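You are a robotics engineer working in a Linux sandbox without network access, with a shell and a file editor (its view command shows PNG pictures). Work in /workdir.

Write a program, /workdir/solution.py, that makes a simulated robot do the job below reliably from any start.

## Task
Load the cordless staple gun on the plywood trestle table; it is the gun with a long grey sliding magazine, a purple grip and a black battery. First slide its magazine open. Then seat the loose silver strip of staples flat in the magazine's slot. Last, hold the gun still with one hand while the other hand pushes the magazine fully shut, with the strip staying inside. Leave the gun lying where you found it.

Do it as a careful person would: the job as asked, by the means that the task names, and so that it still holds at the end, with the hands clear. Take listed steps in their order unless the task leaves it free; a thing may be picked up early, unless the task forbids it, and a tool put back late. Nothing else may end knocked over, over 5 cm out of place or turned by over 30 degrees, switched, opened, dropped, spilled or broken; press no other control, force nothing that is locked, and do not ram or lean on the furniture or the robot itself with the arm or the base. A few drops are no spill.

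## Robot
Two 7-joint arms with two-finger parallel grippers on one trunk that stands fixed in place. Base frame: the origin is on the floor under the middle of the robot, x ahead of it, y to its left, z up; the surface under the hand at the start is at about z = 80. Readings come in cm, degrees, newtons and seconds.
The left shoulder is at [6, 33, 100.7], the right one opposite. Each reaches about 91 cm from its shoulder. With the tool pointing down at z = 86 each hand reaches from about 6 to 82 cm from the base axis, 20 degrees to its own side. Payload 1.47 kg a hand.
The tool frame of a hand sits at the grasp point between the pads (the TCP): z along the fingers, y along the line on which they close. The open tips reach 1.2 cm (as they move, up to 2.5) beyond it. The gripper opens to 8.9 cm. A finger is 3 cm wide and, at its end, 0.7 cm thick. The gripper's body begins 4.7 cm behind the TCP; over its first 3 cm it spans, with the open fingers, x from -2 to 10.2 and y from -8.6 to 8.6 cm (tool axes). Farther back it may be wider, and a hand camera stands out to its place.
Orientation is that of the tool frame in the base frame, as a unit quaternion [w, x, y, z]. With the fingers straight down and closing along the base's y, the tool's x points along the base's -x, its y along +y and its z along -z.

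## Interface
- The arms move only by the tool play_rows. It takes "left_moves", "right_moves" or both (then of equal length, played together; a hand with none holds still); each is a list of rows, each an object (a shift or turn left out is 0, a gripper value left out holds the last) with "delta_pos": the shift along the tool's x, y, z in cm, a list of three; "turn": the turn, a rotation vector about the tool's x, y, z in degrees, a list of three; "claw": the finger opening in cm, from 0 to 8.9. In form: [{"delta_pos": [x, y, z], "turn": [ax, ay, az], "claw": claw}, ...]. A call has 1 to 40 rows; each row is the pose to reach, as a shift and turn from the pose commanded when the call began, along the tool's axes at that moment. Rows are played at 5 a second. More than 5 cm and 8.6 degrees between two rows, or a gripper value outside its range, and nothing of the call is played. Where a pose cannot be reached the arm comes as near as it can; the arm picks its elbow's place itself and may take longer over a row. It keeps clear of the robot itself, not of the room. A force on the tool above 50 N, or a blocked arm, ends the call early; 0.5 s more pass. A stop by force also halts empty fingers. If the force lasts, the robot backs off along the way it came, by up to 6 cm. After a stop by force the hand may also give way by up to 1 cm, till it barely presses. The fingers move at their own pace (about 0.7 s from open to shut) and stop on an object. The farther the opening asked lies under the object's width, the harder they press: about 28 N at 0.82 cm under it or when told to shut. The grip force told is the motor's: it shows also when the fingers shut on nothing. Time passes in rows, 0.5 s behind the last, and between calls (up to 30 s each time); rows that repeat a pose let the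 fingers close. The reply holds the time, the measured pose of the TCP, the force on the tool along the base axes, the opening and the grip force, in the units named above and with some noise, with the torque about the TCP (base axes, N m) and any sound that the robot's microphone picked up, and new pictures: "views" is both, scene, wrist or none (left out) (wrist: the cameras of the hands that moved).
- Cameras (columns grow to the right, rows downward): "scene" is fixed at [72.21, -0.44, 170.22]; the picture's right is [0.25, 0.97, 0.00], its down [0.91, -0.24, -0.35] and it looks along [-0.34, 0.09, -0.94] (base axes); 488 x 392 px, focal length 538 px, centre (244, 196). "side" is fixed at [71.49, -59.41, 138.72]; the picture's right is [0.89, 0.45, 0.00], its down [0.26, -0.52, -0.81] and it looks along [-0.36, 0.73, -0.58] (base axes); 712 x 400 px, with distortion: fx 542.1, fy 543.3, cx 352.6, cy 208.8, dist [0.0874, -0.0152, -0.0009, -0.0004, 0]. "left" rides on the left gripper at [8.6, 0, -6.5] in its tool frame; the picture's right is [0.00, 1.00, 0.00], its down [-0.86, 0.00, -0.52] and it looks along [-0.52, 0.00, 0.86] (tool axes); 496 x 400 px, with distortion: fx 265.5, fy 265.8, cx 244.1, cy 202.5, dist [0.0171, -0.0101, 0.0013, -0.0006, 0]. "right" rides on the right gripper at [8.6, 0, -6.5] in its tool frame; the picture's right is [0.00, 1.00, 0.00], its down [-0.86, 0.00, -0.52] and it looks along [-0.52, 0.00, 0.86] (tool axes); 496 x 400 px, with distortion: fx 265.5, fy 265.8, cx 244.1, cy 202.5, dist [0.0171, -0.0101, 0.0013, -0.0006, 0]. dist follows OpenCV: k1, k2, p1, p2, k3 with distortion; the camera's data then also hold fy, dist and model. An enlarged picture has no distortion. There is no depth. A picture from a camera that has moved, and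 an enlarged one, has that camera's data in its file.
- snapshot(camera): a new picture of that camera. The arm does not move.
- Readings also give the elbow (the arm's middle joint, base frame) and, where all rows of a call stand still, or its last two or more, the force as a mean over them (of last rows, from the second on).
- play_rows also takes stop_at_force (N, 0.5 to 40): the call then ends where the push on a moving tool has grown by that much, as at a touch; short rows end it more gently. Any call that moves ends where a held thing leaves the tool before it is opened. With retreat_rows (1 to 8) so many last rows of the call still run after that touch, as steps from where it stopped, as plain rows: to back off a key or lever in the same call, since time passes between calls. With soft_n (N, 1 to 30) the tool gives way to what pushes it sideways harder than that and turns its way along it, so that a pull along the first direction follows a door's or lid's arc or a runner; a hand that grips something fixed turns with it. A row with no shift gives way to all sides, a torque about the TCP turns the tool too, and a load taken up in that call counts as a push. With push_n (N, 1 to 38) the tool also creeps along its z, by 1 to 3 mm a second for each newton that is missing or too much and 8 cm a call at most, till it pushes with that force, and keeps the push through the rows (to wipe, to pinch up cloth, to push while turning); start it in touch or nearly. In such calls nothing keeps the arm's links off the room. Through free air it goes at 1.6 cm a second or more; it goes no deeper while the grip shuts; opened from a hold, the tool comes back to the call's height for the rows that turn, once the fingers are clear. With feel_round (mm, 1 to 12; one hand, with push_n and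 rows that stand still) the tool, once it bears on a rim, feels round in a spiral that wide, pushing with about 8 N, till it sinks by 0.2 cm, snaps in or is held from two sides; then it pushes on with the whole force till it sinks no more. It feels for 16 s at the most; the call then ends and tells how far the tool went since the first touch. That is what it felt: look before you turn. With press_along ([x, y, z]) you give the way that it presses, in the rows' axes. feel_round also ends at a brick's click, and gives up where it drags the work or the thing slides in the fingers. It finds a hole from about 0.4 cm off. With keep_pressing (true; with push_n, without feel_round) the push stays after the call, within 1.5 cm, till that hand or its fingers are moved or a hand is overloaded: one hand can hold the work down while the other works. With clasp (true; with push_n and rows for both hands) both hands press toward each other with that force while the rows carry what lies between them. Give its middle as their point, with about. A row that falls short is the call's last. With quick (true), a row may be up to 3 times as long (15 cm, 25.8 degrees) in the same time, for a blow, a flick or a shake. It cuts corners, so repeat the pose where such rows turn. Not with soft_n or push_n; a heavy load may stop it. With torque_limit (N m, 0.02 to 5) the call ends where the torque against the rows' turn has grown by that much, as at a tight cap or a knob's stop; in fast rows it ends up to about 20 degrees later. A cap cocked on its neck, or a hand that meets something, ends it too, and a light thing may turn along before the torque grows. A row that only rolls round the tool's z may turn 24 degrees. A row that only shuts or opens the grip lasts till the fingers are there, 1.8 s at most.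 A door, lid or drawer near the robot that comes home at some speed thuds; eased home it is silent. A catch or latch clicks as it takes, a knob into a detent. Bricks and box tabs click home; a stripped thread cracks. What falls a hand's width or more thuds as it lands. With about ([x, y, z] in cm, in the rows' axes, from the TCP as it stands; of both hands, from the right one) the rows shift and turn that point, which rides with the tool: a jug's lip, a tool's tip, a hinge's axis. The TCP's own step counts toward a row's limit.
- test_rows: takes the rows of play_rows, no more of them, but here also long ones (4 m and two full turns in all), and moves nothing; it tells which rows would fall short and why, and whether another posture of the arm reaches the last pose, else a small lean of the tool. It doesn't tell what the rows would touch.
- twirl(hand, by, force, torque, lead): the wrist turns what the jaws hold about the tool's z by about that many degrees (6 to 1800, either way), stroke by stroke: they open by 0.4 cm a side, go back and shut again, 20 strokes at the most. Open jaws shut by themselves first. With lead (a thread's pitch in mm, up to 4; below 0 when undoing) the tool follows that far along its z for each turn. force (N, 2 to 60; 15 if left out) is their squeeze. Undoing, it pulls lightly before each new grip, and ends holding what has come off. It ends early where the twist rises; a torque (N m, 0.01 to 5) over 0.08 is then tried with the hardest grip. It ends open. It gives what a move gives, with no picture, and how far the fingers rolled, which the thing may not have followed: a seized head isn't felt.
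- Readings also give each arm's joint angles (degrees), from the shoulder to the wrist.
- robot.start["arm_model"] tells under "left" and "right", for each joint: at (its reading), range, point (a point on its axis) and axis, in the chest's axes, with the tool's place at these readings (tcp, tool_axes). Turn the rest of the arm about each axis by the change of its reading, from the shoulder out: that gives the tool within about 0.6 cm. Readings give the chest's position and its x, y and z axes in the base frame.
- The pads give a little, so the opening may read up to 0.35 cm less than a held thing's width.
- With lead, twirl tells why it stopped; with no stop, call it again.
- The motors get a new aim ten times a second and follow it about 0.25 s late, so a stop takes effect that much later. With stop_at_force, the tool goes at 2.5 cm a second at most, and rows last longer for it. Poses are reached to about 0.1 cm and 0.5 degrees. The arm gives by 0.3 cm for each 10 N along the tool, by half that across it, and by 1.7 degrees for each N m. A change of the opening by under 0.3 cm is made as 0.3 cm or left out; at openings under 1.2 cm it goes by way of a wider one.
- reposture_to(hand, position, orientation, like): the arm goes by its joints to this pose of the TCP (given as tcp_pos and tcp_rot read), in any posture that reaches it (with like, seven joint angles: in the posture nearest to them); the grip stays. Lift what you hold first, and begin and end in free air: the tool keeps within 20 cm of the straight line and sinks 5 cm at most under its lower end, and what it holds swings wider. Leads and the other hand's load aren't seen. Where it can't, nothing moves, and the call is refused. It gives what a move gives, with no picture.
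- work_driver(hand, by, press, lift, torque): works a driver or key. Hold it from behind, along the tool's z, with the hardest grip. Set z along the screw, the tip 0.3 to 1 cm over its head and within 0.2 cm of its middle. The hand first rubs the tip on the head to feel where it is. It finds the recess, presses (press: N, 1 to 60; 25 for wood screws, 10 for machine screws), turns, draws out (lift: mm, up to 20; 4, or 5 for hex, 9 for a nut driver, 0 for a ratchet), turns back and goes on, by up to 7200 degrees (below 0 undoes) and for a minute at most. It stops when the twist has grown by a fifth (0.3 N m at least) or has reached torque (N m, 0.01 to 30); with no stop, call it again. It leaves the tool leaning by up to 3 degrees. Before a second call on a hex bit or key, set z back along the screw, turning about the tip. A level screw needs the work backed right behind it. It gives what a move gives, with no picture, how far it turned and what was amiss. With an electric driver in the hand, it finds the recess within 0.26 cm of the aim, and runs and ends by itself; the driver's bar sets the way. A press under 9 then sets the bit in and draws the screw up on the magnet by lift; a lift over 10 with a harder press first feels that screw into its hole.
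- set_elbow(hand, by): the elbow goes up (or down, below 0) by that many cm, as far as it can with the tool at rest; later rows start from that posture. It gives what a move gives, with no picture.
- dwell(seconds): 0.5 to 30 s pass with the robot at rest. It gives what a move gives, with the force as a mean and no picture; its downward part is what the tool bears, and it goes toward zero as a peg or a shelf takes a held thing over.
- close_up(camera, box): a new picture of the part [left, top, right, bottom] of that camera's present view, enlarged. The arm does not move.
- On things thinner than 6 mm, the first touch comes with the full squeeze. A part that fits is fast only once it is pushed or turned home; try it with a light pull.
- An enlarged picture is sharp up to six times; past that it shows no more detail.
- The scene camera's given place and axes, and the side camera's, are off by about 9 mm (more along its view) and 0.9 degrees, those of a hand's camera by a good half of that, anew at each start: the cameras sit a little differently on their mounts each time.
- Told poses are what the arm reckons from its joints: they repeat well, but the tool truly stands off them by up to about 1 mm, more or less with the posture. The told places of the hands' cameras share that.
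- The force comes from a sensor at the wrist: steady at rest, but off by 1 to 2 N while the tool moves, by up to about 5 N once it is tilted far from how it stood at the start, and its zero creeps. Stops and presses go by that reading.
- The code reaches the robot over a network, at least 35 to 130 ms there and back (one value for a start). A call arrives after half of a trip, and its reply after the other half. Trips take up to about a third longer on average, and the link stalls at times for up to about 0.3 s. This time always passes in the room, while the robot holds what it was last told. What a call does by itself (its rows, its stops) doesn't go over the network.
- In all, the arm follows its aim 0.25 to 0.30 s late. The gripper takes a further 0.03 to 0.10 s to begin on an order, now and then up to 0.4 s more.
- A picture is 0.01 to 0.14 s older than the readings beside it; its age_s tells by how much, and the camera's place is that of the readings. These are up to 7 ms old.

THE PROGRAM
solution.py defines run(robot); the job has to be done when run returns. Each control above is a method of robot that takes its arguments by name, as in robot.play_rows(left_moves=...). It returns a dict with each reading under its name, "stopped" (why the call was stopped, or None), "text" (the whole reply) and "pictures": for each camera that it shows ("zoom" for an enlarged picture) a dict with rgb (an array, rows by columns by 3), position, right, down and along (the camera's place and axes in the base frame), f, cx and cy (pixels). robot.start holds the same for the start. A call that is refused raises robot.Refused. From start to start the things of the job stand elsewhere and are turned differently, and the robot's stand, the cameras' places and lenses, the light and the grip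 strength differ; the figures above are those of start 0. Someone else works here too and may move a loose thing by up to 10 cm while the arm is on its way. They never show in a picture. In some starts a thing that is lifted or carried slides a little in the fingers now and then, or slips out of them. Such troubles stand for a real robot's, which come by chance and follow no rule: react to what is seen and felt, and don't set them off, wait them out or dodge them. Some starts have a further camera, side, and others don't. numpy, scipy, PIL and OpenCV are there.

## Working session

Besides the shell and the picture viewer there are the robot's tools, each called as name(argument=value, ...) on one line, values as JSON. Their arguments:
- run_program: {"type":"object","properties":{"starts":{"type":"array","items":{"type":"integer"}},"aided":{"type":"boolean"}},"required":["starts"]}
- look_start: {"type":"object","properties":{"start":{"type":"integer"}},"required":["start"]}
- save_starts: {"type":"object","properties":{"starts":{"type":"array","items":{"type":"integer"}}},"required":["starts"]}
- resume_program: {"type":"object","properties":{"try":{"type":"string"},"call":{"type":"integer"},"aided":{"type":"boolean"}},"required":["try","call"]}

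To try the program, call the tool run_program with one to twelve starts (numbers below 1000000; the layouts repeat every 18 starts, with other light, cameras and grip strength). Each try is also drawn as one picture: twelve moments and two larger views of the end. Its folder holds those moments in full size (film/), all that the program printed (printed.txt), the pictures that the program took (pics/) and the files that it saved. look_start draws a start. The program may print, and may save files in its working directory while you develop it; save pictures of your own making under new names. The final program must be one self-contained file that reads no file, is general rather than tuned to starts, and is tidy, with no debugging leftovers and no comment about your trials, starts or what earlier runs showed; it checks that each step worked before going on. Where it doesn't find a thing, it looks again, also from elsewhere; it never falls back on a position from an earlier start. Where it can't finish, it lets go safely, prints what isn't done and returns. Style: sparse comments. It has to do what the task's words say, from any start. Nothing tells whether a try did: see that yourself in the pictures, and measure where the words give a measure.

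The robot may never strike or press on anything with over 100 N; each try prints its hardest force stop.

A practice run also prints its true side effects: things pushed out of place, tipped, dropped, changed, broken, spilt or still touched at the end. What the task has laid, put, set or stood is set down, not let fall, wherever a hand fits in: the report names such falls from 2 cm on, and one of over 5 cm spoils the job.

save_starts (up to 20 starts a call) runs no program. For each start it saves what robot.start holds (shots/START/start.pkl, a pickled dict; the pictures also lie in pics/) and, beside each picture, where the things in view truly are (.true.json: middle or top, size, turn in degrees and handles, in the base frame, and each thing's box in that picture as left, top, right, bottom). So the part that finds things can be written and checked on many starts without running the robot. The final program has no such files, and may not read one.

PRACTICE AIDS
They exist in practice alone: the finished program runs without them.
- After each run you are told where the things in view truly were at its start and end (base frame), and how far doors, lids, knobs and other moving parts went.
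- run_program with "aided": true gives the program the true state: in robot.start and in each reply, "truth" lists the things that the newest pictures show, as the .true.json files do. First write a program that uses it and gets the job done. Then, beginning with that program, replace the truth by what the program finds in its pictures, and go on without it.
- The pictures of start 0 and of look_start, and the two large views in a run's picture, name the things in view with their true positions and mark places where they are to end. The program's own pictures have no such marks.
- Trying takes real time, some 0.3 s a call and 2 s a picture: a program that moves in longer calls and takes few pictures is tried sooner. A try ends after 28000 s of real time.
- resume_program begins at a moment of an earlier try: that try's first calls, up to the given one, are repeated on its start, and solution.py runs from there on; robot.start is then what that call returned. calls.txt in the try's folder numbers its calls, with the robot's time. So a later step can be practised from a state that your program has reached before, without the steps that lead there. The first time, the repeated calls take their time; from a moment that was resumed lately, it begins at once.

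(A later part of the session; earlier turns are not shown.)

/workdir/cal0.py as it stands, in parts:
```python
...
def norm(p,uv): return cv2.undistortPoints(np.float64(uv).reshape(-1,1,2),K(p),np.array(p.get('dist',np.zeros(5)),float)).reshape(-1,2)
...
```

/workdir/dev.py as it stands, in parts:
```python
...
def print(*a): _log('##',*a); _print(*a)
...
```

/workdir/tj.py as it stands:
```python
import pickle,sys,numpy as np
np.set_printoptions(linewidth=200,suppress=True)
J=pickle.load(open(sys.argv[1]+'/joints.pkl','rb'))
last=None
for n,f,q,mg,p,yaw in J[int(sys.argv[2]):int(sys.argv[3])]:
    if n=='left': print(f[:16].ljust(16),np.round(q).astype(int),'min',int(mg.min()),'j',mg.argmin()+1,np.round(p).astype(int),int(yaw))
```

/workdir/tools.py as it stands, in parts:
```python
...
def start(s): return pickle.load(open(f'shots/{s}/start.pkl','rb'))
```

```bash
cd /workdir && cat src/a_geom.py src/b_gun.py src/c_strip.py; cat dev.py
```

```text
"""Load the staple gun: open its magazine, seat the strip, hold the gun and shut it.

Lengths are in cm and angles in degrees. The gun's frame lies on the table under the middle
of the shut slot; the magazine opens along its y, and the grip is on its -x side.
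"""
from collections import namedtuple
from contextlib import suppress

import cv2
import numpy as np
from scipy.ndimage import maximum_filter1d
from scipy.optimize import least_squares
from scipy.spatial.transform import Rotation

UP = np.array([0.0, 0.0, 1.0])
DOWN = np.diag([-1.0, 1.0, -1.0])
TABLE_GUESS = 80.0
FINGER_WIDTH, TIP = 3.0, 2.5
HAND_CAMERA, FREE_SIGHT = np.array([8.6, 0.0, -6.5]), np.array([-0.29, 0.0, 0.957])


def rot(axis, angle):
    return Rotation.from_euler(axis, angle, degrees=True).as_matrix()


def heading(yaw):
    return np.array([np.cos(np.radians(yaw)), np.sin(np.radians(yaw)), 0.0])


def wrap(angle, period=360.0):
    return (angle + period / 2) % period - period / 2


def unit(v):
    return v / np.maximum(np.linalg.norm(v, axis=-1, keepdims=True), 1e-9)


def grid(*axes):
    return np.stack(np.meshgrid(*axes, indexing="ij"), -1).reshape(-1, len(axes))


class Pose(namedtuple("Pose", "p R")):
    def out(self, local):
        return self.p + np.asarray(local, float) @ np.swapaxes(self.R, -1, -2)

    def into(self, world):
        return (np.asarray(world, float) - self.p) @ self.R

    def shifted(self, by):
        return Pose(self.p + by, self.R)


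class Box:
    """A box with rounded edges, given in the frame of the thing that it is part of."""

    def __init__(self, x, y, z, radius=0.0, colour=None):
        self.low, self.high = np.array([x, y, z], float).T
        self.radius, self.colour = radius, colour

    @property
    def middle(self):
        return (self.low + self.high) / 2

    def shifted(self, by):
        return Box(*np.array([self.low + by, self.high + by]).T, self.radius, self.colour)

    def distance(self, points):
        beyond = np.abs(points - self.middle) - (self.high - self.low) / 2 + self.radius
        return np.linalg.norm(np.maximum(beyond, 0), axis=-1) + np.minimum(beyond.max(-1), 0) - self.radius

    def hides(self, points, eye, margin=0.0):
        way = eye - points
        way = np.where(np.abs(way) < 1e-9, 1e-9, way)
        a, b = (self.low - margin - points) / way, (self.high + margin - points) / way
        return np.maximum(np.minimum(a, b).max(-1), 0) < np.minimum(np.maximum(a, b).min(-1), 1)

    def outline(self, eye, spacing):
        """Points on the silhouette seen from eye, with outward normals and edge directions."""
        half, axes = (self.high - self.low) / 2 - self.radius, np.eye(3)
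        found = [np.empty((0, 3, 3))]
        for k in range(3):
            i, j = (k + 1) % 3, (k + 2) % 3
            count = max(2, int(2 * half[k] / spacing))
            along = ((np.arange(count) + 0.5) / count * 2 - 1) * half[k]
            for si, sj in grid([-1, 1], [-1, 1]):
                edge = self.middle + si * half[i] * axes[i] + sj * half[j] * axes[j]
                a, b = si * (eye - edge)[i], sj * (eye - edge)[j]
                spread = np.arccos(min(1.0, self.radius / max(np.hypot(a, b), 1e-6)))
                for angle in np.arctan2(b, a) + np.array([-spread, spread]):
                    if np.cos(angle) >= 0 and np.sin(angle) >= 0:
                        normal = si * np.cos(angle) * axes[i] + sj * np.sin(angle) * axes[j]
                        points = edge + self.radius * normal + along[:, None] * axes[k]
                        found.append(np.stack(np.broadcast_arrays(points, normal, axes[k]), 1))
        return np.concatenate(found).transpose(1, 0, 2)


def tip_reach(gap):
    """How far the fingertips stand beyond the TCP."""
    return float(np.interp(gap, [2.5, 4.0, 6.0, 8.9], [2.5, 2.4, 2.1, 1.2]))


def finger_boxes(gap):
    tip, boxes = tip_reach(gap), []
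    for side in (-1, 1):
        for width, thick, start, end in ((1.5, 0.7, 0, 1.9), (1.5, 1.3, 1.7, 4.3), (1.7, 1.9, 4.1, 5.4), (2, 3.4, 5.2, 8)):
            span = sorted([side * gap / 2, side * (gap / 2 + thick)])
            boxes.append(Box((-width, width), span, (tip - end, tip - start)))
    return boxes


class View:
    """A picture with its camera. The mount is the error of the camera's stated place and axes."""

    def __init__(self, picture, mount=None, tool=None, gap=None):
        self.rgb = np.asarray(picture["rgb"], np.float32)
        self.stated = Pose(np.array(picture["position"], float),
                           np.array([picture[k] for k in ("right", "down", "along")], float).T)
        self.focal = np.array([picture["f"], picture.get("fy") or picture["f"]])
        self.centre = np.array([picture["cx"], picture["cy"]])
        self.dist = np.zeros(5) if picture.get("dist") is None else np.array(picture["dist"], float)
        self.mount = np.zeros(6) if mount is None else mount
        self.tool, self.gap = tool, gap
        self.size = np.array(self.rgb.shape[1::-1])
        self.layers = colour_layers(self.rgb)

    def camera(self, mount=None):
        mount = self.mount if mount is None else mount
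        turn = Rotation.from_rotvec(mount[3:], degrees=True).as_matrix()
        return Pose(self.stated.out(mount[:3]), self.stated.R @ turn)

    def project(self, points, mount=None):
        local = self.camera(mount).into(points)
        depth = np.maximum(local[..., 2], 0.1)
        x, y = np.clip(local[..., 0] / depth, -1.6, 1.6), np.clip(local[..., 1] / depth, -1.6, 1.6)
        k1, k2, p1, p2, k3 = self.dist
        r2 = x * x + y * y
        scale = 1 + r2 * (k1 + r2 * (k2 + r2 * k3))
        bent = np.stack([x * scale + 2 * p1 * x * y + p2 * (r2 + 2 * x * x),
                         y * scale + 2 * p2 * x * y + p1 * (r2 + 2 * y * y)], -1)
        return bent * self.focal + self.centre

    def on_plane(self, pixel, z):
        matrix = np.array([[self.focal[0], 0, self.centre[0]], [0, self.focal[1], self.centre[1]], [0, 0, 1]])
        ideal = cv2.undistortPoints(np.array([[pixel]], float), matrix, self.dist).ravel()
        camera = self.camera()
        ray = camera.R @ np.append(ideal, 1)
        return camera.p + ray * (z - camera.p[2]) / min(ray[2], -0.05)

    def shows(self, points):
        """Which points lie in the picture and are not behind the fingers."""
        pixels = self.project(points)
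        seen = np.all((pixels > 2) & (pixels < self.size - 3), -1)
        if self.tool is not None:
            local, eye = self.tool.into(points), self.tool.into(self.camera().p)
            for box in finger_boxes(self.gap):
                seen &= ~box.hides(local, eye, 0.15)
        return seen

    def sample(self, layer, pixels):
        image = self.layers[layer]
        flat = np.float32(pixels).reshape(-1, 2)
        padded = np.resize(flat, (len(flat) // 1024 + 1, 1024, 2)) if len(flat) else np.zeros((1, 1, 2), np.float32)
        values = cv2.remap(image, padded, None, cv2.INTER_LINEAR, borderMode=cv2.BORDER_REPLICATE)
        return values.reshape(-1, *image.shape[2:])[:len(flat)].reshape(pixels.shape[:-1] + image.shape[2:])


def colour_layers(rgb):
    """Colour measures that are near zero on the plywood, whatever the camera's cast."""
    coarse = cv2.blur(rgb, (5, 5))[::4, ::4].reshape(-1, 3) + 1
    r, g, b = coarse.T
    woody = (g > 0.8 * np.percentile(g, 70)) & (b < 0.93 * r) & (b > 0.6 * r) & (g > 0.8 * r)
    wood = np.median(coarse[woody], 0) if woody.sum() > 50 else np.array([190.0, 175.0, 148.0])
    r, g, b = np.moveaxis(rgb / np.float32(wood), -1, 0)
    light = (r + g + b) / 3
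    grey, purple = b - (r + g) / 2, (r + b) / 2 - g
    metal = (b - r) / (light + 0.15)
    return {"grey": grey, "yellow": -grey, "purple": purple, "metal": metal,
            "look": cv2.GaussianBlur(np.dstack([np.log(light + 0.1), 3 * metal]), (0, 0), 0.5),
            "is_yellow": np.float32((b < 0.62 * g) & (r < 1.36 * g) & (g > 0.3)),
            "is_purple": np.float32((r > 1.22 * g + 0.02) & (b > 1.5 * g + 0.04)),
            "is_grey": np.float32(b > 1.12 * r), "is_black": np.float32(light < 0.5),
            "is_wood": np.float32((light > 0.35) & (grey < 0.05 * light) & (grey > -0.22 * light))}


def find_edges(view, layer, world, normals, tangents, reach, least):
    """Along each normal, the place where the layer falls most steeply."""
    pixels = view.project(world)
    along = unit(view.project(world + 0.05 * tangents) - pixels)
    across = along[:, ::-1] * [1, -1]
    across *= np.sign(np.sum(across * (view.project(world + 0.05 * normals) - pixels), -1))[:, None]
    steps = np.arange(-reach - 1.5, reach + 1.51, 0.5)
    line = pixels[:, None] + steps[:, None] * across[:, None]
    profile = np.mean([view.sample(layer, line + s * along[:, None]) for s in (-2, -1, 0, 1, 2)], 0)
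    fall = profile[:, :-4] - profile[:, 4:]
    steps = steps[2:-2]
    peaks = (fall[:, 1:-1] >= fall[:, :-2]) & (fall[:, 1:-1] >= fall[:, 2:])
    merit = peaks * fall[:, 1:-1] * np.exp(-(steps[1:-1] / reach) ** 2)
    rows, best = np.arange(len(world)), merit.argmax(1) + 1
    before, top, after = (fall[rows, best + k] for k in (-1, 0, 1))
    offset = steps[best] + 0.25 * np.clip((after - before) / np.maximum(2 * top - before - after, 1e-6), -1, 1)
    return across, pixels + offset[:, None] * across, (top > least) & (merit.max(1) > 0)


GUN_PARTS = {
    "housing": Box((-15.37, -0.9), (-12.38, -6.7), (0.0, 5.3), 2.0, "grey"),
    "handle": Box((-13.7, -9.9), (-8.0, 5.5), (0.8, 4.4), 1.5),
    "collar": Box((-14.3, -9.32), (5.5, 8.02), (0.2, 5.15), 0.65, "purple"),
    "battery": Box((-14.3, -9.3), (8.05, 13.8), (0.1, 5.1), 0.6),
    "catch": Box((-12.92, -10.7), (10.63, 13.26), (4.95, 5.7), 0.25, "yellow"),
    "trigger": Box((-9.45, -8.36), (-5.76, -3.25), (1.6, 3.0), 0.2, "yellow"),
    "strut": Box((-9.9, -1.4), (6.0, 8.0), (0.6, 2.4), 0.2),
    "rail": Box((-1.8, 1.8), (-7.5, 7.9), (0.5, 2.3), 0.2),
    "nose": Box((-1.9, 5.1), (-11.0, -8.5), (1.5, 3.7)),
    "tray": Box((-1.4, 1.4), (-5.4, 5.4), (2.4, 4.3)),
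    "tab": Box((-1.6, 1.6), (5.7, 6.71), (2.42, 5.68), 0.3, "yellow"),
}
GUN_MARKS = (
    ("is_purple", grid([-13, -11.8, -10.6], [6.3, 7.2], [5.1])),
    ("is_yellow", grid([-12.4, -11.2], [11.3, 12.6], [5.7])),
    ("is_yellow", grid([-8.9], [-5.1, -4.5, -3.9], [2.8])),
    ("is_black", grid([-12.5, -11.1], [-5, -2, 1, 4], [4.2])),
    ("is_grey", grid([-13, -8, -3], [-11.3, -7.7], [4.6])),
)
TRAVEL, SLOT_FLOOR, SLOT_RIM = 11.0, 2.7, 4.3
SLIDE = np.array([0.0, 1.0, 0.0])


class Gun(namedtuple("Gun", "x y z yaw slide")):
    @property
    def pose(self):
        return Pose(np.array(self[:3]), rot("z", self.yaw))

    @property
    def parts(self):
        return {name: box.shifted(SLIDE * self.slide) if name in ("tray", "tab") else box
                for name, box in GUN_PARTS.items()}

    def clearance(self, points):
        local = self.pose.into(points)
        return np.min([box.distance(local) for box in self.parts.values()], 0)

    def hides(self, points, eye, but=None, margin=0.0):
        points, eye = self.pose.into(points), self.pose.into(eye)
        return np.any([box.hides(points, eye, margin) for name, box in self.parts.items() if name != but], 0)


def share(view, layer, points):
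    return np.mean(view.sample(layer, view.project(points)) * view.shows(points), -1)


def spot_gun(view, table):
    """The rough pose of the gun in one picture, tried around each purple patch, and its score."""
    _, _, stats, middles = cv2.connectedComponentsWithStats(np.uint8(view.layers["is_purple"]))
    best, trials = (0.0, None), grid(np.linspace(-2, 2, 9), np.linspace(-2, 2, 9), np.arange(-180, 180, 3.0))
    turns = rot("z", trials[:, 2:])
    for k in 1 + np.argsort(-stats[1:, cv2.CC_STAT_AREA])[:5]:
        if stats[k, cv2.CC_STAT_AREA] < 25:
            break
        collar = view.on_plane(middles[k], table + 4.5) * [1, 1, 0] + UP * table
        origins = collar + trials * [1, 1, 0] - turns @ (GUN_PARTS["collar"].middle * [1, 1, 0])
        scores = np.mean([share(view, layer, origins[:, None] + points @ turns.transpose(0, 2, 1))
                          for layer, points in GUN_MARKS], 0)
        top = scores > scores.max() - 0.03
        yaw = trials[scores.argmax(), 2]
        if scores.max() > best[0]:
            best = scores.max(), Gun(*origins[top].mean(0), yaw + wrap(trials[top, 2] - yaw).mean(), 0.0)
    return best


def spot_tab(view, gun):
    """The gun with its magazine as far out as the yellow tab shows it, or None."""
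    slides = np.arange(-1.5, TRAVEL + 1.6, 0.1)
    top = grid([-1, -0.5, 0, 0.5, 1], [5.9, 6.2, 6.5], [5.6])
    scores = share(view, "is_yellow", gun.pose.out(top + slides[:, None, None] * SLIDE))
    return gun._replace(slide=slides[scores > scores.max() - 0.05].mean()) if scores.max() > 0.5 else None


def gun_edges(view, gun, reach):
    """Outline points of the coloured parts and where the picture has them."""
    eye, found = view.camera().p, []
    for name, box in gun.parts.items():
        if box.colour:
            points, normals, tangents = box.outline(gun.pose.into(eye), 0.4)
            world = gun.pose.out(points)
            seen = view.shows(world) & ~gun.hides(world, eye, name, 0.05) & (points[:, 2] > 0.5)
            if seen.any():
                edges = find_edges(view, box.colour, world[seen], normals[seen] @ gun.pose.R.T,
                                   tangents[seen] @ gun.pose.R.T, reach, 0.04 if box.colour == "grey" else 0.07)
                sliding = np.full(seen.sum(), name == "tab")
                found.append((points[seen] - np.outer(sliding, SLIDE * gun.slide), sliding, *edges))
    return [np.concatenate(column) for column in zip(*found)]


def fit_gun(views, gun, mount, calibrate=False):
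    """Fit the gun's outline to the pictures; to calibrate frees its height and the camera's mount too.

    Returns the gun, the mount and the share of the outline that matches.
    """
    start = np.r_[gun, mount]
    leeway = np.array([1, 1, 2, 3, 1, 0.5, 0.5, 0.6, 0.6, 0.6, 0.6])
    free = np.arange(11) if calibrate else np.array([0, 1, 3, 4])

    def unpack(change):
        state = start.copy()
        state[free] += change * leeway[free]
        return Gun(*state[:5]), state[5:]

    def misses(change):
        trial, trial_mount = unpack(change)
        return np.concatenate([np.sum(across * (view.project(
            trial.pose.out(points + np.outer(sliding, SLIDE * trial.slide)), trial_mount) - pixels), -1)
            for view, (points, sliding, across, pixels, _) in seen])

    change = np.zeros(len(free))
    for reach in (18, 12, 7, 4, 3):
        gun, mount = unpack(change)
        for view in views:
            view.mount = mount
        seen = [(view, edges) for view in views if (edges := gun_edges(view, gun, reach))]
        if not seen:
            return gun, mount, 0.0
        good = np.concatenate([edges[4] for _, edges in seen])
        change = least_squares(lambda c: np.r_[misses(c)[good], c], change, loss="cauchy",
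                               f_scale=max(0.7, reach / 4), max_nfev=12).x
    return *unpack(change), np.sum(good & (np.abs(misses(change)) < 1.5)) / max(len(good), 40)


LENGTH, WIDTH, HEIGHT = 9.0, 1.1, 0.8
FLAT, ON_SIDE = (WIDTH, HEIGHT), (HEIGHT, WIDTH)
Sighting = namedtuple("Sighting", "pose score")
Edge = namedtuple("Edge", "step across bright_side")


def top_outline(width, height, length):
    """The sides of the top face over this length from the -x end, each as runs of four points and a normal."""
    along, across = np.linspace(0.2, length - 0.2, 4 * round(length / 1.25)) - LENGTH / 2, np.linspace(-0.27, 0.27, 4)
    sides = [(grid(along, [sign * width / 2], [height / 2]), [0, sign, 0]) for sign in (-1, 1)]
    sides += [(grid([sign * LENGTH / 2], across, [height / 2]), [sign, 0, 0]) for sign in (-1, 1)]
    return sides if length == LENGTH else sides[:3]


def fit_strip(view, pose, leeway, gun=None, section=FLAT, length=LENGTH):
    """Search near pose for where all sides of the top face lie on edges of the picture.

    The leeway is along the strip's x, y and z, then in pitch and in yaw.
    """
    sides = top_outline(*section, length)
    points = np.concatenate([side for side, _ in sides])
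    normals = np.concatenate([np.broadcast_to(normal, side.shape) for side, normal in sides])
    membership = np.repeat(np.eye(len(sides)), [len(side) // 4 for side, _ in sides], 0)
    eye, dice = view.camera().p, np.random.default_rng(0)
    trials, best = dice.uniform(-1, 1, (2500, 5)), np.zeros(5)

    def placed(rows):
        change = rows * leeway
        return Pose(pose.out(change[:, None, :3]), pose.R @ rot("yz", change[:, 3:]))

    for pixels in (2.2, 1.7, 1.3, 1.3, 1.3, 1.3):
        world = placed(best[None]).out(points)[0]
        seen = view.shows(world) if gun is None else view.shows(world) & ~gun.hides(world, eye)
        seen = seen.reshape(-1, 4).all(1)
        step = normals * pixels * np.linalg.norm(world - eye, axis=1, keepdims=True) / view.focal[0]
        poses = placed(trials)
        inner, outer = (view.sample("look", view.project(poses.out(points + s * step))) for s in (-1, 1))
        light, metal = np.moveaxis((inner - outer).reshape(len(trials), -1, 4, 2).mean(2), -1, 0)
        strength = np.hypot(light, np.maximum(metal, 0))
        runs = seen * (0.85 * strength ** 2 / (strength ** 2 + 0.02) + 0.15 * np.minimum(strength / 0.6, 1))
        marks = runs @ membership / np.maximum(seen @ membership, np.ceil(membership.sum(0) / 2))
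        scores = np.average(np.sort(marks), 1, [0.35, 0.25, 0.2, 0.2][:len(sides)])
        order = np.argsort(0.03 * np.sum((trials * np.sign(leeway)) ** 2, 1) - scores)
        best, score, elite = trials[order[0]], scores[order[0]], trials[order[:25]]
        spread = np.cov(elite.T) + 1e-4 * np.eye(5)
        trials = np.r_[elite, np.clip(dice.multivariate_normal(best, spread, 500), -1.3, 1.3)]
    found = placed(best[None])
    return Sighting(Pose(found.p[0, 0], found.R[0]), float(score))


def fit_lying_strip(view, pose, gun):
    """The strip on the table near this pose, flat or on its side; scored down unless grey, plain and on wood."""
    flat, on_side = (fit_strip(view, Pose(np.r_[pose.p[:2], gun.z + section[1] / 2], pose.R),
                               (0.7, 0.5, 0, 0, 4), gun, section) for section in (FLAT, ON_SIDE))
    pose, score = on_side if on_side.score > flat.score + 0.03 else flat
    top = view.project(pose.out(grid(np.linspace(-4, 4, 17), [-0.22, 0, 0.22], [0.45]))).reshape(17, 3, 2)
    tint = np.median(view.sample("metal", top))
    streaks = np.median(np.ptp(view.sample("look", top)[..., 0], axis=1))
    around = pose.out(np.r_[grid(np.linspace(-5, 5, 11), [-1.7, 1.7], [-0.4]), grid([-6, 6], [-0.5, 0, 0.5], [-0.4])])
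    around = around[view.shows(around) & ~gun.hides(around, view.camera().p, margin=0.2)]
    wood = share(view, "is_wood", around) if len(around) else 0.0
    return Sighting(pose, score * np.interp(tint, [-0.16, -0.04, 0.3, 0.45], [0, 1, 1, 0])
                    * np.interp(streaks, [0.08, 0.28], [1, 0.4]) * min(1.0, wood / 0.65))


def strip_outlines(view, gun, middle, radius, count):
    """Poses where the table, seen from straight above, shows a rectangle of the strip's size."""
    cell = 0.15
    steps = np.arange(-radius, radius, cell)
    plane = np.r_[middle[:2], gun.z + 0.7] + grid(steps, steps, [0])[:, [1, 0, 2]]
    plane = plane.reshape(len(steps), len(steps), 3)
    image = view.sample("look", view.project(plane))
    sparse = plane[1::3, 1::3]
    valid = view.shows(sparse) & ~gun.hides(sparse, view.camera().p, margin=-0.2)
    valid = cv2.resize(np.float32(valid), image.shape[:2], interpolation=cv2.INTER_NEAREST)
    size, found = int(len(steps) * 1.42), []

    def at(layer, u, v):
        return np.roll(layer, (-round(v / cell), -round(u / cell)), (0, 1))

    def edges(turned, blur, axis):
        smooth = cv2.blur(turned, blur)
        change = np.roll(smooth, 1, axis) - np.roll(smooth, -1, axis)
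        energy = change[..., 0] ** 2 + change[..., 1] ** 2
        return energy / (energy + 0.03)

    for yaw in np.arange(0, 180, 4.0):
        matrix = cv2.getRotationMatrix2D((len(steps) / 2, len(steps) / 2), yaw, 1)
        matrix[:, 2] += (size - len(steps)) / 2
        turned, inside = (cv2.warpAffine(layer, matrix, (size, size)) for layer in (image, valid))
        lengthwise, crosswise = edges(turned, (7, 1), 0) * inside, edges(turned, (1, 5), 1) * inside
        sides, ends = cv2.dilate(lengthwise, np.ones((3, 1))), cv2.dilate(crosswise, np.ones((1, 5)))
        pairs = np.minimum(at(sides, 0, -0.55), at(sides, 0, 0.55))
        beyond = cv2.blur(pairs, (11, 1))
        score = (cv2.blur(pairs, (55, 1)) * (0.6 + 0.2 * at(ends, -4.5, 0) + 0.2 * at(ends, 4.5, 0))
                 - 0.2 * (at(beyond, -5.9, 0) + at(beyond, 5.9, 0))
                 - 0.3 * cv2.blur(np.maximum(lengthwise, crosswise), (45, 1)))
        back = cv2.invertAffineTransform(matrix)
        for v, u in np.argwhere((score > 0.2) & (score == cv2.dilate(score, np.ones((9, 21))))):
            place = np.r_[middle[:2] - radius + cell * (back @ [u, v, 1]), gun.z + HEIGHT / 2]
            found.append((score[v, u], Pose(place, rot("z", yaw))))
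    poses = []
    for _, pose in sorted(found, key=lambda item: -item[0]):
        if len(poses) < count and all(np.linalg.norm(pose.p - other.p) > 1.0 for other in poses):
            poses.append(pose)
    return poses


def spot_strips(view, gun, middle, radius):
    """What may be the strip within radius of middle, the likeliest first."""
    sightings = [fit_lying_strip(view, pose, gun) for pose in strip_outlines(view, gun, middle, radius, 8)]
    return sorted(sightings, key=lambda sighting: -sighting.score)


def spot_clutter(view, gun, middle, radius):
    """Places (x, y) covered by something broader than the strip that is neither the gun nor the robot's black stand."""
    steps = np.arange(-radius, radius, 0.5)
    plane = (np.r_[middle[:2], gun.z + 2] + grid(steps, steps, [0])).reshape(len(steps), len(steps), 3)
    pixels = view.project(plane)
    covered = (view.shows(plane) & ~gun.hides(plane, view.camera().p, margin=0.6)
               & (view.sample("is_wood", pixels) < 0.5) & (view.sample("look", pixels)[..., 0] > np.log(0.5)))
    return plane[cv2.erode(np.uint8(covered), np.ones((5, 5))) > 0][:, :2]


def slot_edge(view, gun):
    """The sharpest long edge down the middle of the slot's outer part, where an empty slot has only soft shade."""
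    lines, along = grid(np.arange(-0.6, 0.61, 0.03), np.arange(-0.15, 0.151, 0.01)), np.linspace(-2.3, 2.3, 12)
    across = lines[:, :1] + lines[:, 1:] * along
    points = np.stack(np.broadcast_arrays(across, gun.slide + 1.3 + along, SLOT_FLOOR + HEIGHT + 0.1), -1)

    def rise(span):
        plus, minus = (np.mean([view.sample("look", view.project(gun.pose.out(points + [x, y, 0])))
                                for y in (-0.14, 0, 0.14)], 0) for x in (span, -span))
        return (plus - minus) @ [1, -0.5]

    narrow, wide = rise(0.1), rise(0.25)
    sharp = narrow - (wide - narrow) / 1.5
    way = np.sign(np.median(sharp, 1))
    steps = np.percentile(way[:, None] * sharp, 25, 1)
    best = steps.argmax()
    return Edge(steps[best], lines[best] @ [1, -1.3], way[best])


import pickle as _pk, functools as _ft, time as _tm, traceback as _tb
_D=[]; _J=[]; _T={}; _R={}
def _log(*a):
    with open('log.txt','a') as f: f.write(' '.join(str(x) for x in a)+'\n')
_print=print
def print(*a): _log('##',*a); _print(*a)
def _tr(r):
    for t in r.get('truth') or []: _T[t['name']+('#top' if 'top' in t else '')]=t
def _ts():
    s=_T.get('staple strip'); g=_T.get('staple gun magazine#top'); m=_T.get('staple gun magazine')
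    return f"T strip {s and (s['centre'],s['yaw'],s['tilt'])} slot {g and g['top']} {m and m.get('now')}" if _T else ''
def _fmt(x):
    if isinstance(x,Gun): return 'Gun'+str(np.round(x,2).tolist())
    if isinstance(x,Pose): return f"P{np.round(x.p,2).tolist()}y{yaw_of(x):.0f}p{np.degrees(np.arcsin(np.clip(x.R[2,0],-1,1))):.1f}"
    if isinstance(x,(tuple,list)): return '('+', '.join(_fmt(a) for a in x[:3 if isinstance(x,list) else 9])+')'
    if isinstance(x,np.ndarray): return str(np.round(x,2).tolist())
    if isinstance(x,(float,np.floating)): return f"{x:.2f}"
    if isinstance(x,View): return 'view'
    return str(x)
def _wrap(o,n):
    f=globals()[n] if o is None else getattr(o,n)
    def w(*a,**k):
        r=f(*a,**k); _log(f"t{_R['r'].get('t')}",n,_fmt(r),_ts() if o is not None else ''); return r
    if o is None: globals()[n]=w
    else: setattr(o,n,w)
for _n in('fit_gun','spot_strips'): _wrap(None,_n)
for _n in('hold_gun','open_magazine','shut_magazine','hover_over','confirm_strip','pick_strip','check_hold','fetch_strip','uncover_strip','tip_over_on_table','tip_over_in_slot','seat_strip','look_into_slot','feel_slot','gun_still_there','drag_clear'): _wrap(Job,_n)
_fs=fit_strip
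def fit_strip(*a,**k):
    import inspect
    r=_fs(*a,**k); n=inspect.stack()[1].function
    if n in('check_hold','strip_in_slot'): _log('  fit',n,_fmt(r))
    return r
_cs=fit_lying_strip
def fit_lying_strip(*a,**k):
    import inspect
    r=_cs(*a,**k); n=inspect.stack()[1].function
    if n=='confirm_strip': _log('  fit',n,_fmt(r))
    return r
_uw=Hand.unwind
def _u(self,h):
    a=list(self.readings[self.name+'_joint angles']); _uw(self,h); b=self.readings[self.name+'_joint angles']
    if abs(a[2])>=40: _log(f"t{self.readings['t']} unwind",np.round(a).astype(int),np.round(b).astype(int))
Hand.unwind=_u
_rt=Job.route
def _r(self,held,goal):
    t=_tm.process_time(); p=_rt(self,held,goal); z=np.array(p)[:,2]; _log('route',len(p),'lift',np.round(z-z.min(),1).tolist() if np.ptp(z)>.1 else 0,'cpu',round(_tm.process_time()-t,2)); return p
Job.route=_r
_play=Hand.play
def _p(self,rows,**o):
    r=_play(self,rows,**o); R=self.readings; _R['r']=R; _tr(R)
    rg=np.array(R['arm_model'][self.name]['range']); q=np.array(R[self.name+'_joint angles']); mg=np.minimum(q-rg[:,0],rg[:,1]-q)
    import inspect
    _J.append((self.name,[f.function for f in inspect.stack()[1:7] if f.function not in('w','follow','move','reach','rise','carry','look_at','set_claw','<listcomp>')][0],q,mg,self.pose.p,self.yaw))
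    if r or 'out of reach' in R['text'] or 'heard' in R['text']:
        _log(f"t{R['t']}",self.name,o,R[self.name+'_tcp_pos'],'F',R[self.name+'_wrist_force'],'gap',self.gap,str(R['stopped'])[:70],[x[:200] for x in R['text'].split('\n') if 'out of reach' in x or 'heard' in x],_ts() if 'left the tool' in R['text'] else '')
    return r
Hand.play=_p
def _look(self):
    r=self.robot.snapshot(camera=self.name); p=r['pictures'][self.name]; _tr(r)
    import inspect
    name='/'.join(f.function for f in inspect.stack()[1:5] if f.function not in('w','look_at','<listcomp>','run','_run'))
    _D.append(dict(p,name=name,tool=tuple(self.pose),gap=self.gap,mount=self.mount.copy(),truth=dict(_T),gun=_R['job'].gun and tuple(_R['job'].gun)))
    return View(p,self.mount,self.pose,self.gap)
Hand.look=_look
_init=Job.__init__
def _i(self,robot): _init(self,robot); _R['job']=self; _R['r']=self.readings
Job.__init__=_i
_run=run
def run(robot):
    try: (globals().get('_experiment') or _run)(robot)
    except Exception: _log(_tb.format_exc()); raise
    finally:
        _pk.dump(_D,open('data.pkl','wb')); _pk.dump(_J,open('joints.pkl','wb')); _log('end',_R['r'].get('t'),_ts())
```

```bash
cd /workdir && python tj.py runs/032_start23 40 84 | cut -c1-120; python - <<'E'
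import pickle
d=pickle.load(open('shots/0/start.pkl','rb'))
print(d['arm_model']['left']['range'])
E
```

```text
feel_slot        [ 36  77 -33  -3  32 103  26] min 0 j 4 [61 -9 94] 171
check_gun        [ 36  78 -33  -4  32 104  26] min 0 j 4 [61 -9 94] 168
look_into_slot   [ 36  78 -33  -4  32 104  26] min 0 j 4 [61 -9 94] 168
feel_slot        [ 35  77 -32  -3  32 104  23] min 0 j 4 [61 -9 94] 168
check_gun        [ 36  77 -32  -4  32 104  23] min 0 j 4 [61 -9 94] 165
look_into_slot   [ 36  77 -32  -4  32 104  23] min 0 j 4 [61 -9 94] 165
feel_slot        [ 35  78 -32  -4  32 104  20] min -1 j 4 [61 -9 94] 165
check_gun        [ 35  77 -32  -4  32 105  20] min 0 j 4 [61 -9 94] 162
look_into_slot   [ 35  77 -32  -4  32 105  20] min 0 j 4 [61 -9 94] 162
feel_slot        [ 35  77 -35  -4  35 105  17] min 0 j 4 [61 -8 94] 162
check_gun        [ 35  77 -35  -4  35 105  17] min 0 j 4 [60 -9 94] 160
look_into_slot   [ 35  77 -35  -4  35 105  18] min -1 j 4 [60 -9 94] 160
feel_slot        [ 35  77 -34  -4  35 105  14] min 0 j 4 [60 -8 94] 160
check_gun        [ 35  77 -34  -4  35 106  15] min -1 j 4 [60 -8 94] 157
park             [ 35  77 -34  -5  35 106  15] min -1 j 4 [60 -8 94] 157
measure_gun      [ 35  76 -34  -3  34 107   8] min 0 j 4 [60 -8 95] 157
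measure_gun      [ 43  62 -31  21  38  96 -71] min 23 j 4 [ 59 -13  99] 151
measure_gun      [ 93   0 -53 112  17  55 -54] min 69 j 4 [ 44  -4 103] 75
measure_gun      [105  33 -56  88   2  54  57] min 69 j 1 [ 43 -20 101] 95
measure_gun      [ 74  28 -52  78  22  84  23] min 81 j 4 [ 53  -1 104] 179
look_into_slot   [ 92  24 -57 114  13  40  32] min 67 j 4 [51 -1 91] 180
strip_searches   [ 93  23 -58 113  12  42  32] min 67 j 4 [51 -1 92] 180
unwind           [ 96  18 -61 109   7  48  35] min 71 j 4 [51 -1 97] 180
unwind           [ 37  13   3 113 -18  42  53] min 67 j 4 [51 -1 92] 180
strip_searches   [ 10  33  22  75   6  65 -64] min 78 j 4 [63 -1 99] 181
hover_over       [ 23  48  17  60  -4  66 -53] min 63 j 4 [63 -8 91] 90
pick_strip       [ 23  48  18  63  -3  63 -53] min 66 j 4 [63 -8 89] 91
pick_strip       [ 22  50  17  67  -4  57 -54] min 67 j 2 [63 -8 85] 91
pick_strip       [ 23  51  17  67  -4  57 -54] min 67 j 2 [63 -8 84] 91
pick_strip       [ 23  52  17  67  -4  56 -54] min 66 j 2 [63 -8 83] 91
pick_strip       [ 23  52  17  67  -4  56 -54] min 66 j 2 [63 -8 83] 91
pick_strip       [ 23  52  17  67  -4  56 -54] min 66 j 2 [63 -8 83] 91
fetch_strip      [ 14  41  19  82  -2  53 -61] min 77 j 2 [63  0 85] 91
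_lay             [ 18  13 -10 124   0  31  10] min 56 j 4 [59 25 85] 90
let_go           [ 18  16  -9 125   1  27  10] min 55 j 4 [59 25 83] 180
let_go           [ 18  16  -9 125   1  27  10] min 55 j 4 [59 25 83] 180
let_go           [ 18   7 -10 120  -1  41  11] min 60 j 4 [59 25 92] 180
_lay             [  9  17   0 106   0  57 -80] min 75 j 4 [59 24 90] 180
_lay             [ 11  23  -2 110   1  47 -81] min 71 j 4 [59 24 83] 90
_lay             [  9  22  -2 111   2  47 -84] min 70 j 4 [60 27 83] 90
_lay             [  8  15  -2 106   1  59 -83] min 75 j 4 [59 27 92] 90
check_gun        [ 43  18   7  89 -11  66  53] min 91 j 4 [ 48  -9 101] 90
[[-175.0, 175.0], [-116.0, 118.0], [-175.0, 175.0], [-3.0, 181.0], [-175.0, 175.0], [-95.0, 178.0], [-175.0, 175.0]]
```

```bash
cd /workdir && python - <<'E'
import pickle,glob,numpy as np,collections
d=pickle.load(open('shots/0/start.pkl','rb'))
m=d['arm_model']['left']
for k in m: print(k,np.round(m[k],2).tolist())
P=np.array(m['point']); print([round(np.linalg.norm(P[i]-P[i+1]),1) for i in range(6)], np.linalg.norm(P[5]-m['tcp']))
print(d['chest position'] if 'chest position' in d else [k for k in d])
res=collections.defaultdict(list)
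for f in sorted(glob.glob('runs/*/joints.pkl')):
    for n,fn,q,mg,p,yaw in pickle.load(open(f,'rb')):
        if q[3]<40: res[(fn,n)].append((f.split('/')[1],int(q[3])))
for k,v in res.items(): print(k,len(v),v[:12])
E
```

```text
at [78.8, -33.12, -44.04, 116.51, -22.33, 88.69, -139.66]
range [[-175.0, 175.0], [-116.0, 118.0], [-175.0, 175.0], [-3.0, 181.0], [-175.0, 175.0], [-95.0, 178.0], [-175.0, 175.0]]
point [[6.0, 33.0, 0.0], [6.0, 33.0, 0.0], [2.89, 48.71, 24.54], [7.08, 46.31, 26.6], [35.22, 26.3, 33.0], [35.22, 26.3, 33.0], [41.02, 21.37, 23.31]]
axis [[0.0, 0.0, -1.0], [0.98, 0.19, 0.0], [0.11, -0.54, -0.84], [0.59, 0.71, -0.38], [-0.76, 0.65, 0.02], [0.65, 0.76, 0.0], [-0.0, 0.0, 1.0]]Traceback (most recent call last):
  File "<stdin>", line 4, in <module>
    return _wrapfunc(a, 'round', decimals=decimals, out=out)
    return _wrapit(obj, method, *args, **kwds)
    result = getattr(arr, method)(*args, **kwds)
numpy._core._exceptions._UFuncOutputCastingError: Cannot cast ufunc 'multiply' output from dtype('float64') to dtype('bool') with casting rule 'same_kind'
```

```bash
cd /workdir && python - <<'E'
import pickle,glob,numpy as np,collections
d=pickle.load(open('shots/0/start.pkl','rb'))
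m=d['arm_model']['left']
print({k:m[k] for k in m if k not in('at','range','point','axis')})
P=np.array(m['point']); print([round(np.linalg.norm(P[i]-P[i+1]),1) for i in range(6)], np.linalg.norm(P[5]-m['tcp']))
print([k for k in d])
res=collections.defaultdict(list)
for f in sorted(glob.glob('runs/*/joints.pkl')):
    for n,fn,q,mg,p,yaw in pickle.load(open(f,'rb')):
        if q[3]<40: res[(fn,n)].append((f.split('/')[1],int(q[3])))
for k,v in res.items(): print(k,len(v),v[:12])
E
python tj.py runs/032_start23 0 8;python tj.py runs/032_start23 30 41
```

```text
{'slides': [False, False, False, False, False, False, False], 'tcp': [41.02, 21.37, 8.33], 'tool_axes': [[-1.0, -0.0002, -0.0005], [-0.0002, 1.0, -0.0003], [0.0005, -0.0003, -1.0]]}
[np.float64(0.0), np.float64(29.3), np.float64(5.2), np.float64(35.1), np.float64(0.0), np.float64(12.3)] 25.817703228598784
['stopped', 'text', 't', 'left_tcp_pos', 'left_tcp_rot', 'left_wrist_force', 'left_wrist_torque', 'left_finger_gap', 'left_gripper_force', 'left_joint angles', 'left_elbow', 'right_tcp_pos', 'right_tcp_rot', 'right_wrist_force', 'right_wrist_torque', 'right_finger_gap', 'right_gripper_force', 'right_joint angles', 'right_elbow', 'chest position', 'chest axes', 'pictures', 'arm_model']
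('measure_gun', 'left') 68 [('013_start10', 24), ('013_start13', 24), ('013_start2', 29), ('013_start4', 20), ('013_start4', 29), ('013_start6', 24), ('013_start7', 25), ('014_start13', 24), ('014_start4', 20), ('014_start5', 24), ('014_start8', 22), ('015_start2', 21)]
('toolroll', 'left') 103 [('019_start2', 22), ('019_start2', 22), ('019_start2', 22), ('019_start2', 22), ('019_start2', 22), ('019_start2', 22), ('019_start2', 23), ('019_start2', 24), ('019_start2', 24), ('019_start2', 21), ('019_start2', 21), ('019_start2', 22)]
('strip_searches', 'left') 21 [('020_start3', 27), ('020_start3', 19), ('028_start31', 24), ('028_start31', 23), ('030_start19', 20), ('030_start20', 31), ('030_start20', 25), ('030_start27', 24), ('030_start27', 20), ('030_start27', 27), ('030_start27', 23), ('031_start27', 24)]
('unwind', 'left') 4 [('028_start31', 31), ('030_start20', 21), ('030_start27', 28), ('030_start27', 24)]
('_lay', 'left') 1 [('032_start23', 23)]
('let_go', 'left') 1 [('032_start23', 23)]
('check_gun', 'left') 6 [('032_start23', -3), ('032_start23', -3), ('032_start23', -3), ('032_start23', -3), ('032_start23', -3), ('032_start23', -4)]
('look_into_slot', 'left') 5 [('032_start23', -3), ('032_start23', -3), ('032_start23', -3), ('032_start23', -3), ('032_start23', -4)]
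('feel_slot', 'left') 5 [('032_start23', -3), ('032_start23', -3), ('032_start23', -4), ('032_start23', -3), ('032_start23', -3)]
('park', 'left') 1 [('032_start23', -4)]
measure_gun      [  45   18   -6   82    2   80 -132] min 43 j 7 [ 50  -3 104] 0
measure_gun      [  40   54   -1   24    9  108 -129] min 27 j 4 [ 53 -10 104] 9
measure_gun      [ 44  -3  -2 116  17  54 -52] min 65 j 4 [ 42  -4 103] 10
measure_gun      [ 64  20   2  89 -32  61  79] min 91 j 4 [ 40 -20 101] 95
measure_gun      [38 16 -1 84  0 80 37] min 86 j 4 [ 50  -1 104] 179
hold_gun         [37 39 -1 69  1 72 37] min 71 j 4 [58 -6 92] 179
pick_strip       [  44   18  -26  121   29   45 -102] min 60 j 4 [52 13 83] 79
fetch_strip      [ 44  42 -22  81  30  57 -78] min 76 j 2 [63 -1 85] 79
_lay             [ 46  51 -22  65  31  63 -70] min 67 j 2 [63 -8 85] 90
let_go           [ 46  53 -21  66  31  60 -70] min 65 j 2 [63 -8 83] 90
let_go           [ 46  52 -21  67  31  59 -71] min 65 j 2 [63 -8 83] 90
let_go           [ 44  48 -21  58  28  71 -66] min 60 j 4 [63 -8 92] 90
_lay             [ 42  68 -31  23  28  90  21] min 26 j 4 [64 -9 90] 90
let_go           [ 42  66 -26  23  23  91  22] min 26 j 4 [64 -9 92] 170
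check_gun        [ 36  78 -33  -4  32 103  30] min 0 j 4 [61 -9 94] 170
look_into_slot   [ 36  78 -33  -4  32 103  29] min 0 j 4 [61 -9 94] 172
feel_slot        [ 36  77 -33  -3  32 103  26] min 0 j 4 [61 -9 94] 171
```

```bash
cd /workdir && python - <<'E'
import pickle,glob,numpy as np
from scipy.spatial.transform import Rotation as R
for s in sorted(glob.glob('shots/*/start.pkl'))[:20:3]:
    d=pickle.load(open(s,'rb')); print(s,d['chest position'],np.round(d['chest axes'],3).tolist(),d['arm_model']['left']['point'][0])
d=pickle.load(open('shots/0/start.pkl','rb')); m=d['arm_model']['left']
P=np.array(m['point']);A=np.array(m['axis']);A/=np.linalg.norm(A,axis=1)[:,None]
for q4 in (-3,5,10,15,20,25,30,35,40,45,50,60):
    W=P[3]+R.from_rotvec(A[3]*np.radians(q4-m['at'][3])).apply(P[4]-P[3]); print(q4,round(np.linalg.norm(W-P[0]),2),end=' | ')
E
```

```text
shots/0/start.pkl [0.02, -0.01, 100.71] [[1.0, 0.0, 0.0], [-0.0, 1.0, 0.0], [0.0, 0.0, 1.0]] [6.0, 33.0, 0.0]
shots/11/start.pkl [-0.0, 0.03, 100.71] [[1.0, 0.0, 0.0], [-0.0, 1.0, 0.0], [0.0, 0.0, 1.0]] [6.0, 33.0, 0.0]
shots/14/start.pkl [0.01, 0.0, 100.71] [[1.0, 0.0, 0.0], [-0.0, 1.0, 0.0], [0.0, 0.0, 1.0]] [6.0, 33.0, 0.0]
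shots/17/start.pkl [-0.0, -0.0, 100.69] [[1.0, 0.0, 0.0], [0.0, 1.0, 0.0], [0.0, 0.0, 1.0]] [6.0, 33.0, 0.0]
shots/4/start.pkl [0.0, -0.01, 100.71] [[1.0, 0.0, 0.0], [-0.0, 1.0, 0.0], [0.0, 0.0, 1.0]] [6.0, 33.0, 0.0]
shots/7/start.pkl [0.0, 0.01, 100.72] [[1.0, 0.0, 0.0], [0.0, 1.0, 0.0], [0.0, 0.0, 1.0]] [6.0, 33.0, 0.0]
-3 63.24 | 5 64.1 | 10 64.47 | 15 64.73 | 20 64.86 | 25 64.87 | 30 64.76 | 35 64.52 | 40 64.17 | 45 63.69 | 50 63.09 | 60 61.53 | 
```

```bash
cd /workdir && python - <<'E'
import pickle,glob,numpy as np,collections
from scipy.spatial.transform import Rotation as R
d=pickle.load(open('shots/0/start.pkl','rb'))
def fk(name,q):
    m=d['arm_model'][name];P=np.array(m['point'],float);A=np.array(m['axis'],float);A/=np.linalg.norm(A,axis=1)[:,None]
    X=np.r_[P,[m['tcp']]]; Z=np.array(m['tool_axes'][2],float)
    for i in range(7):
        r=R.from_rotvec(A[i]*np.radians(q[i]-m['at'][i])); c=X[i].copy()
        X[i+1:]=c+r.apply(X[i+1:]-c); A[i+1:]=r.apply(A[i+1:]) if i<6 else A[i+1:]; Z=r.apply(Z)
    return X,Z
rows=[]
for f in sorted(glob.glob('runs/02[2-9]*/joints.pkl')+glob.glob('runs/03*/joints.pkl')):
    for n,fn,q,mg,p,yaw in pickle.load(open(f,'rb')):
        if q[3]<70:
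            X,Z=fk(n,q); way=X[7]-24.67*Z-X[0]; a=way@Z
            est=np.hypot(a,np.linalg.norm(way-a*Z)-7.6); rows.append((est,np.linalg.norm(X[4]-X[0]),q[3],fn))
e=np.array([r[:3] for r in rows]); print(len(e),np.percentile(e[:,1]-e[:,0],[0,50,90,99,100]))
by=collections.defaultdict(list)
for r in rows: by[r[3]].append(r[0])
for k,v in by.items(): print(k,len(v),np.round(np.percentile(v,[50,90,100]),1))
big=e[e[:,0]>61.5]; print(np.percentile(big[:,1]-big[:,0],[0,50,90,99,100]))
E
```

```text
137 [-0.01377838  0.008373    0.08150641  0.27919651  0.36577267]
measure_gun 44 [64.9 64.9 64.9]
hold_gun 4 [59.8 59.9 59.9]
shut_magazine 1 [59.4 59.4 59.4]
let_go 15 [60.2 62.6 64.9]
check_gun 8 [63.1 63.2 63.2]
strip_searches 21 [64.9 64.9 64.9]
unwind 6 [64.8 64.9 64.9]
seat_strip 3 [59.6 59.7 59.7]
hover_over 3 [61.5 63.  63.4]
_lay 8 [61.4 63.6 64.9]
drag_clear 7 [60.  61.4 61.8]
look_into_slot 5 [63.2 63.2 63.2]
feel_slot 5 [63.2 63.2 63.2]
park 1 [63. 63. 63.]
pick_strip 6 [60.2 60.6 60.9]
[-0.01377838  0.00888993  0.04570146  0.17501014  0.36577267]
```

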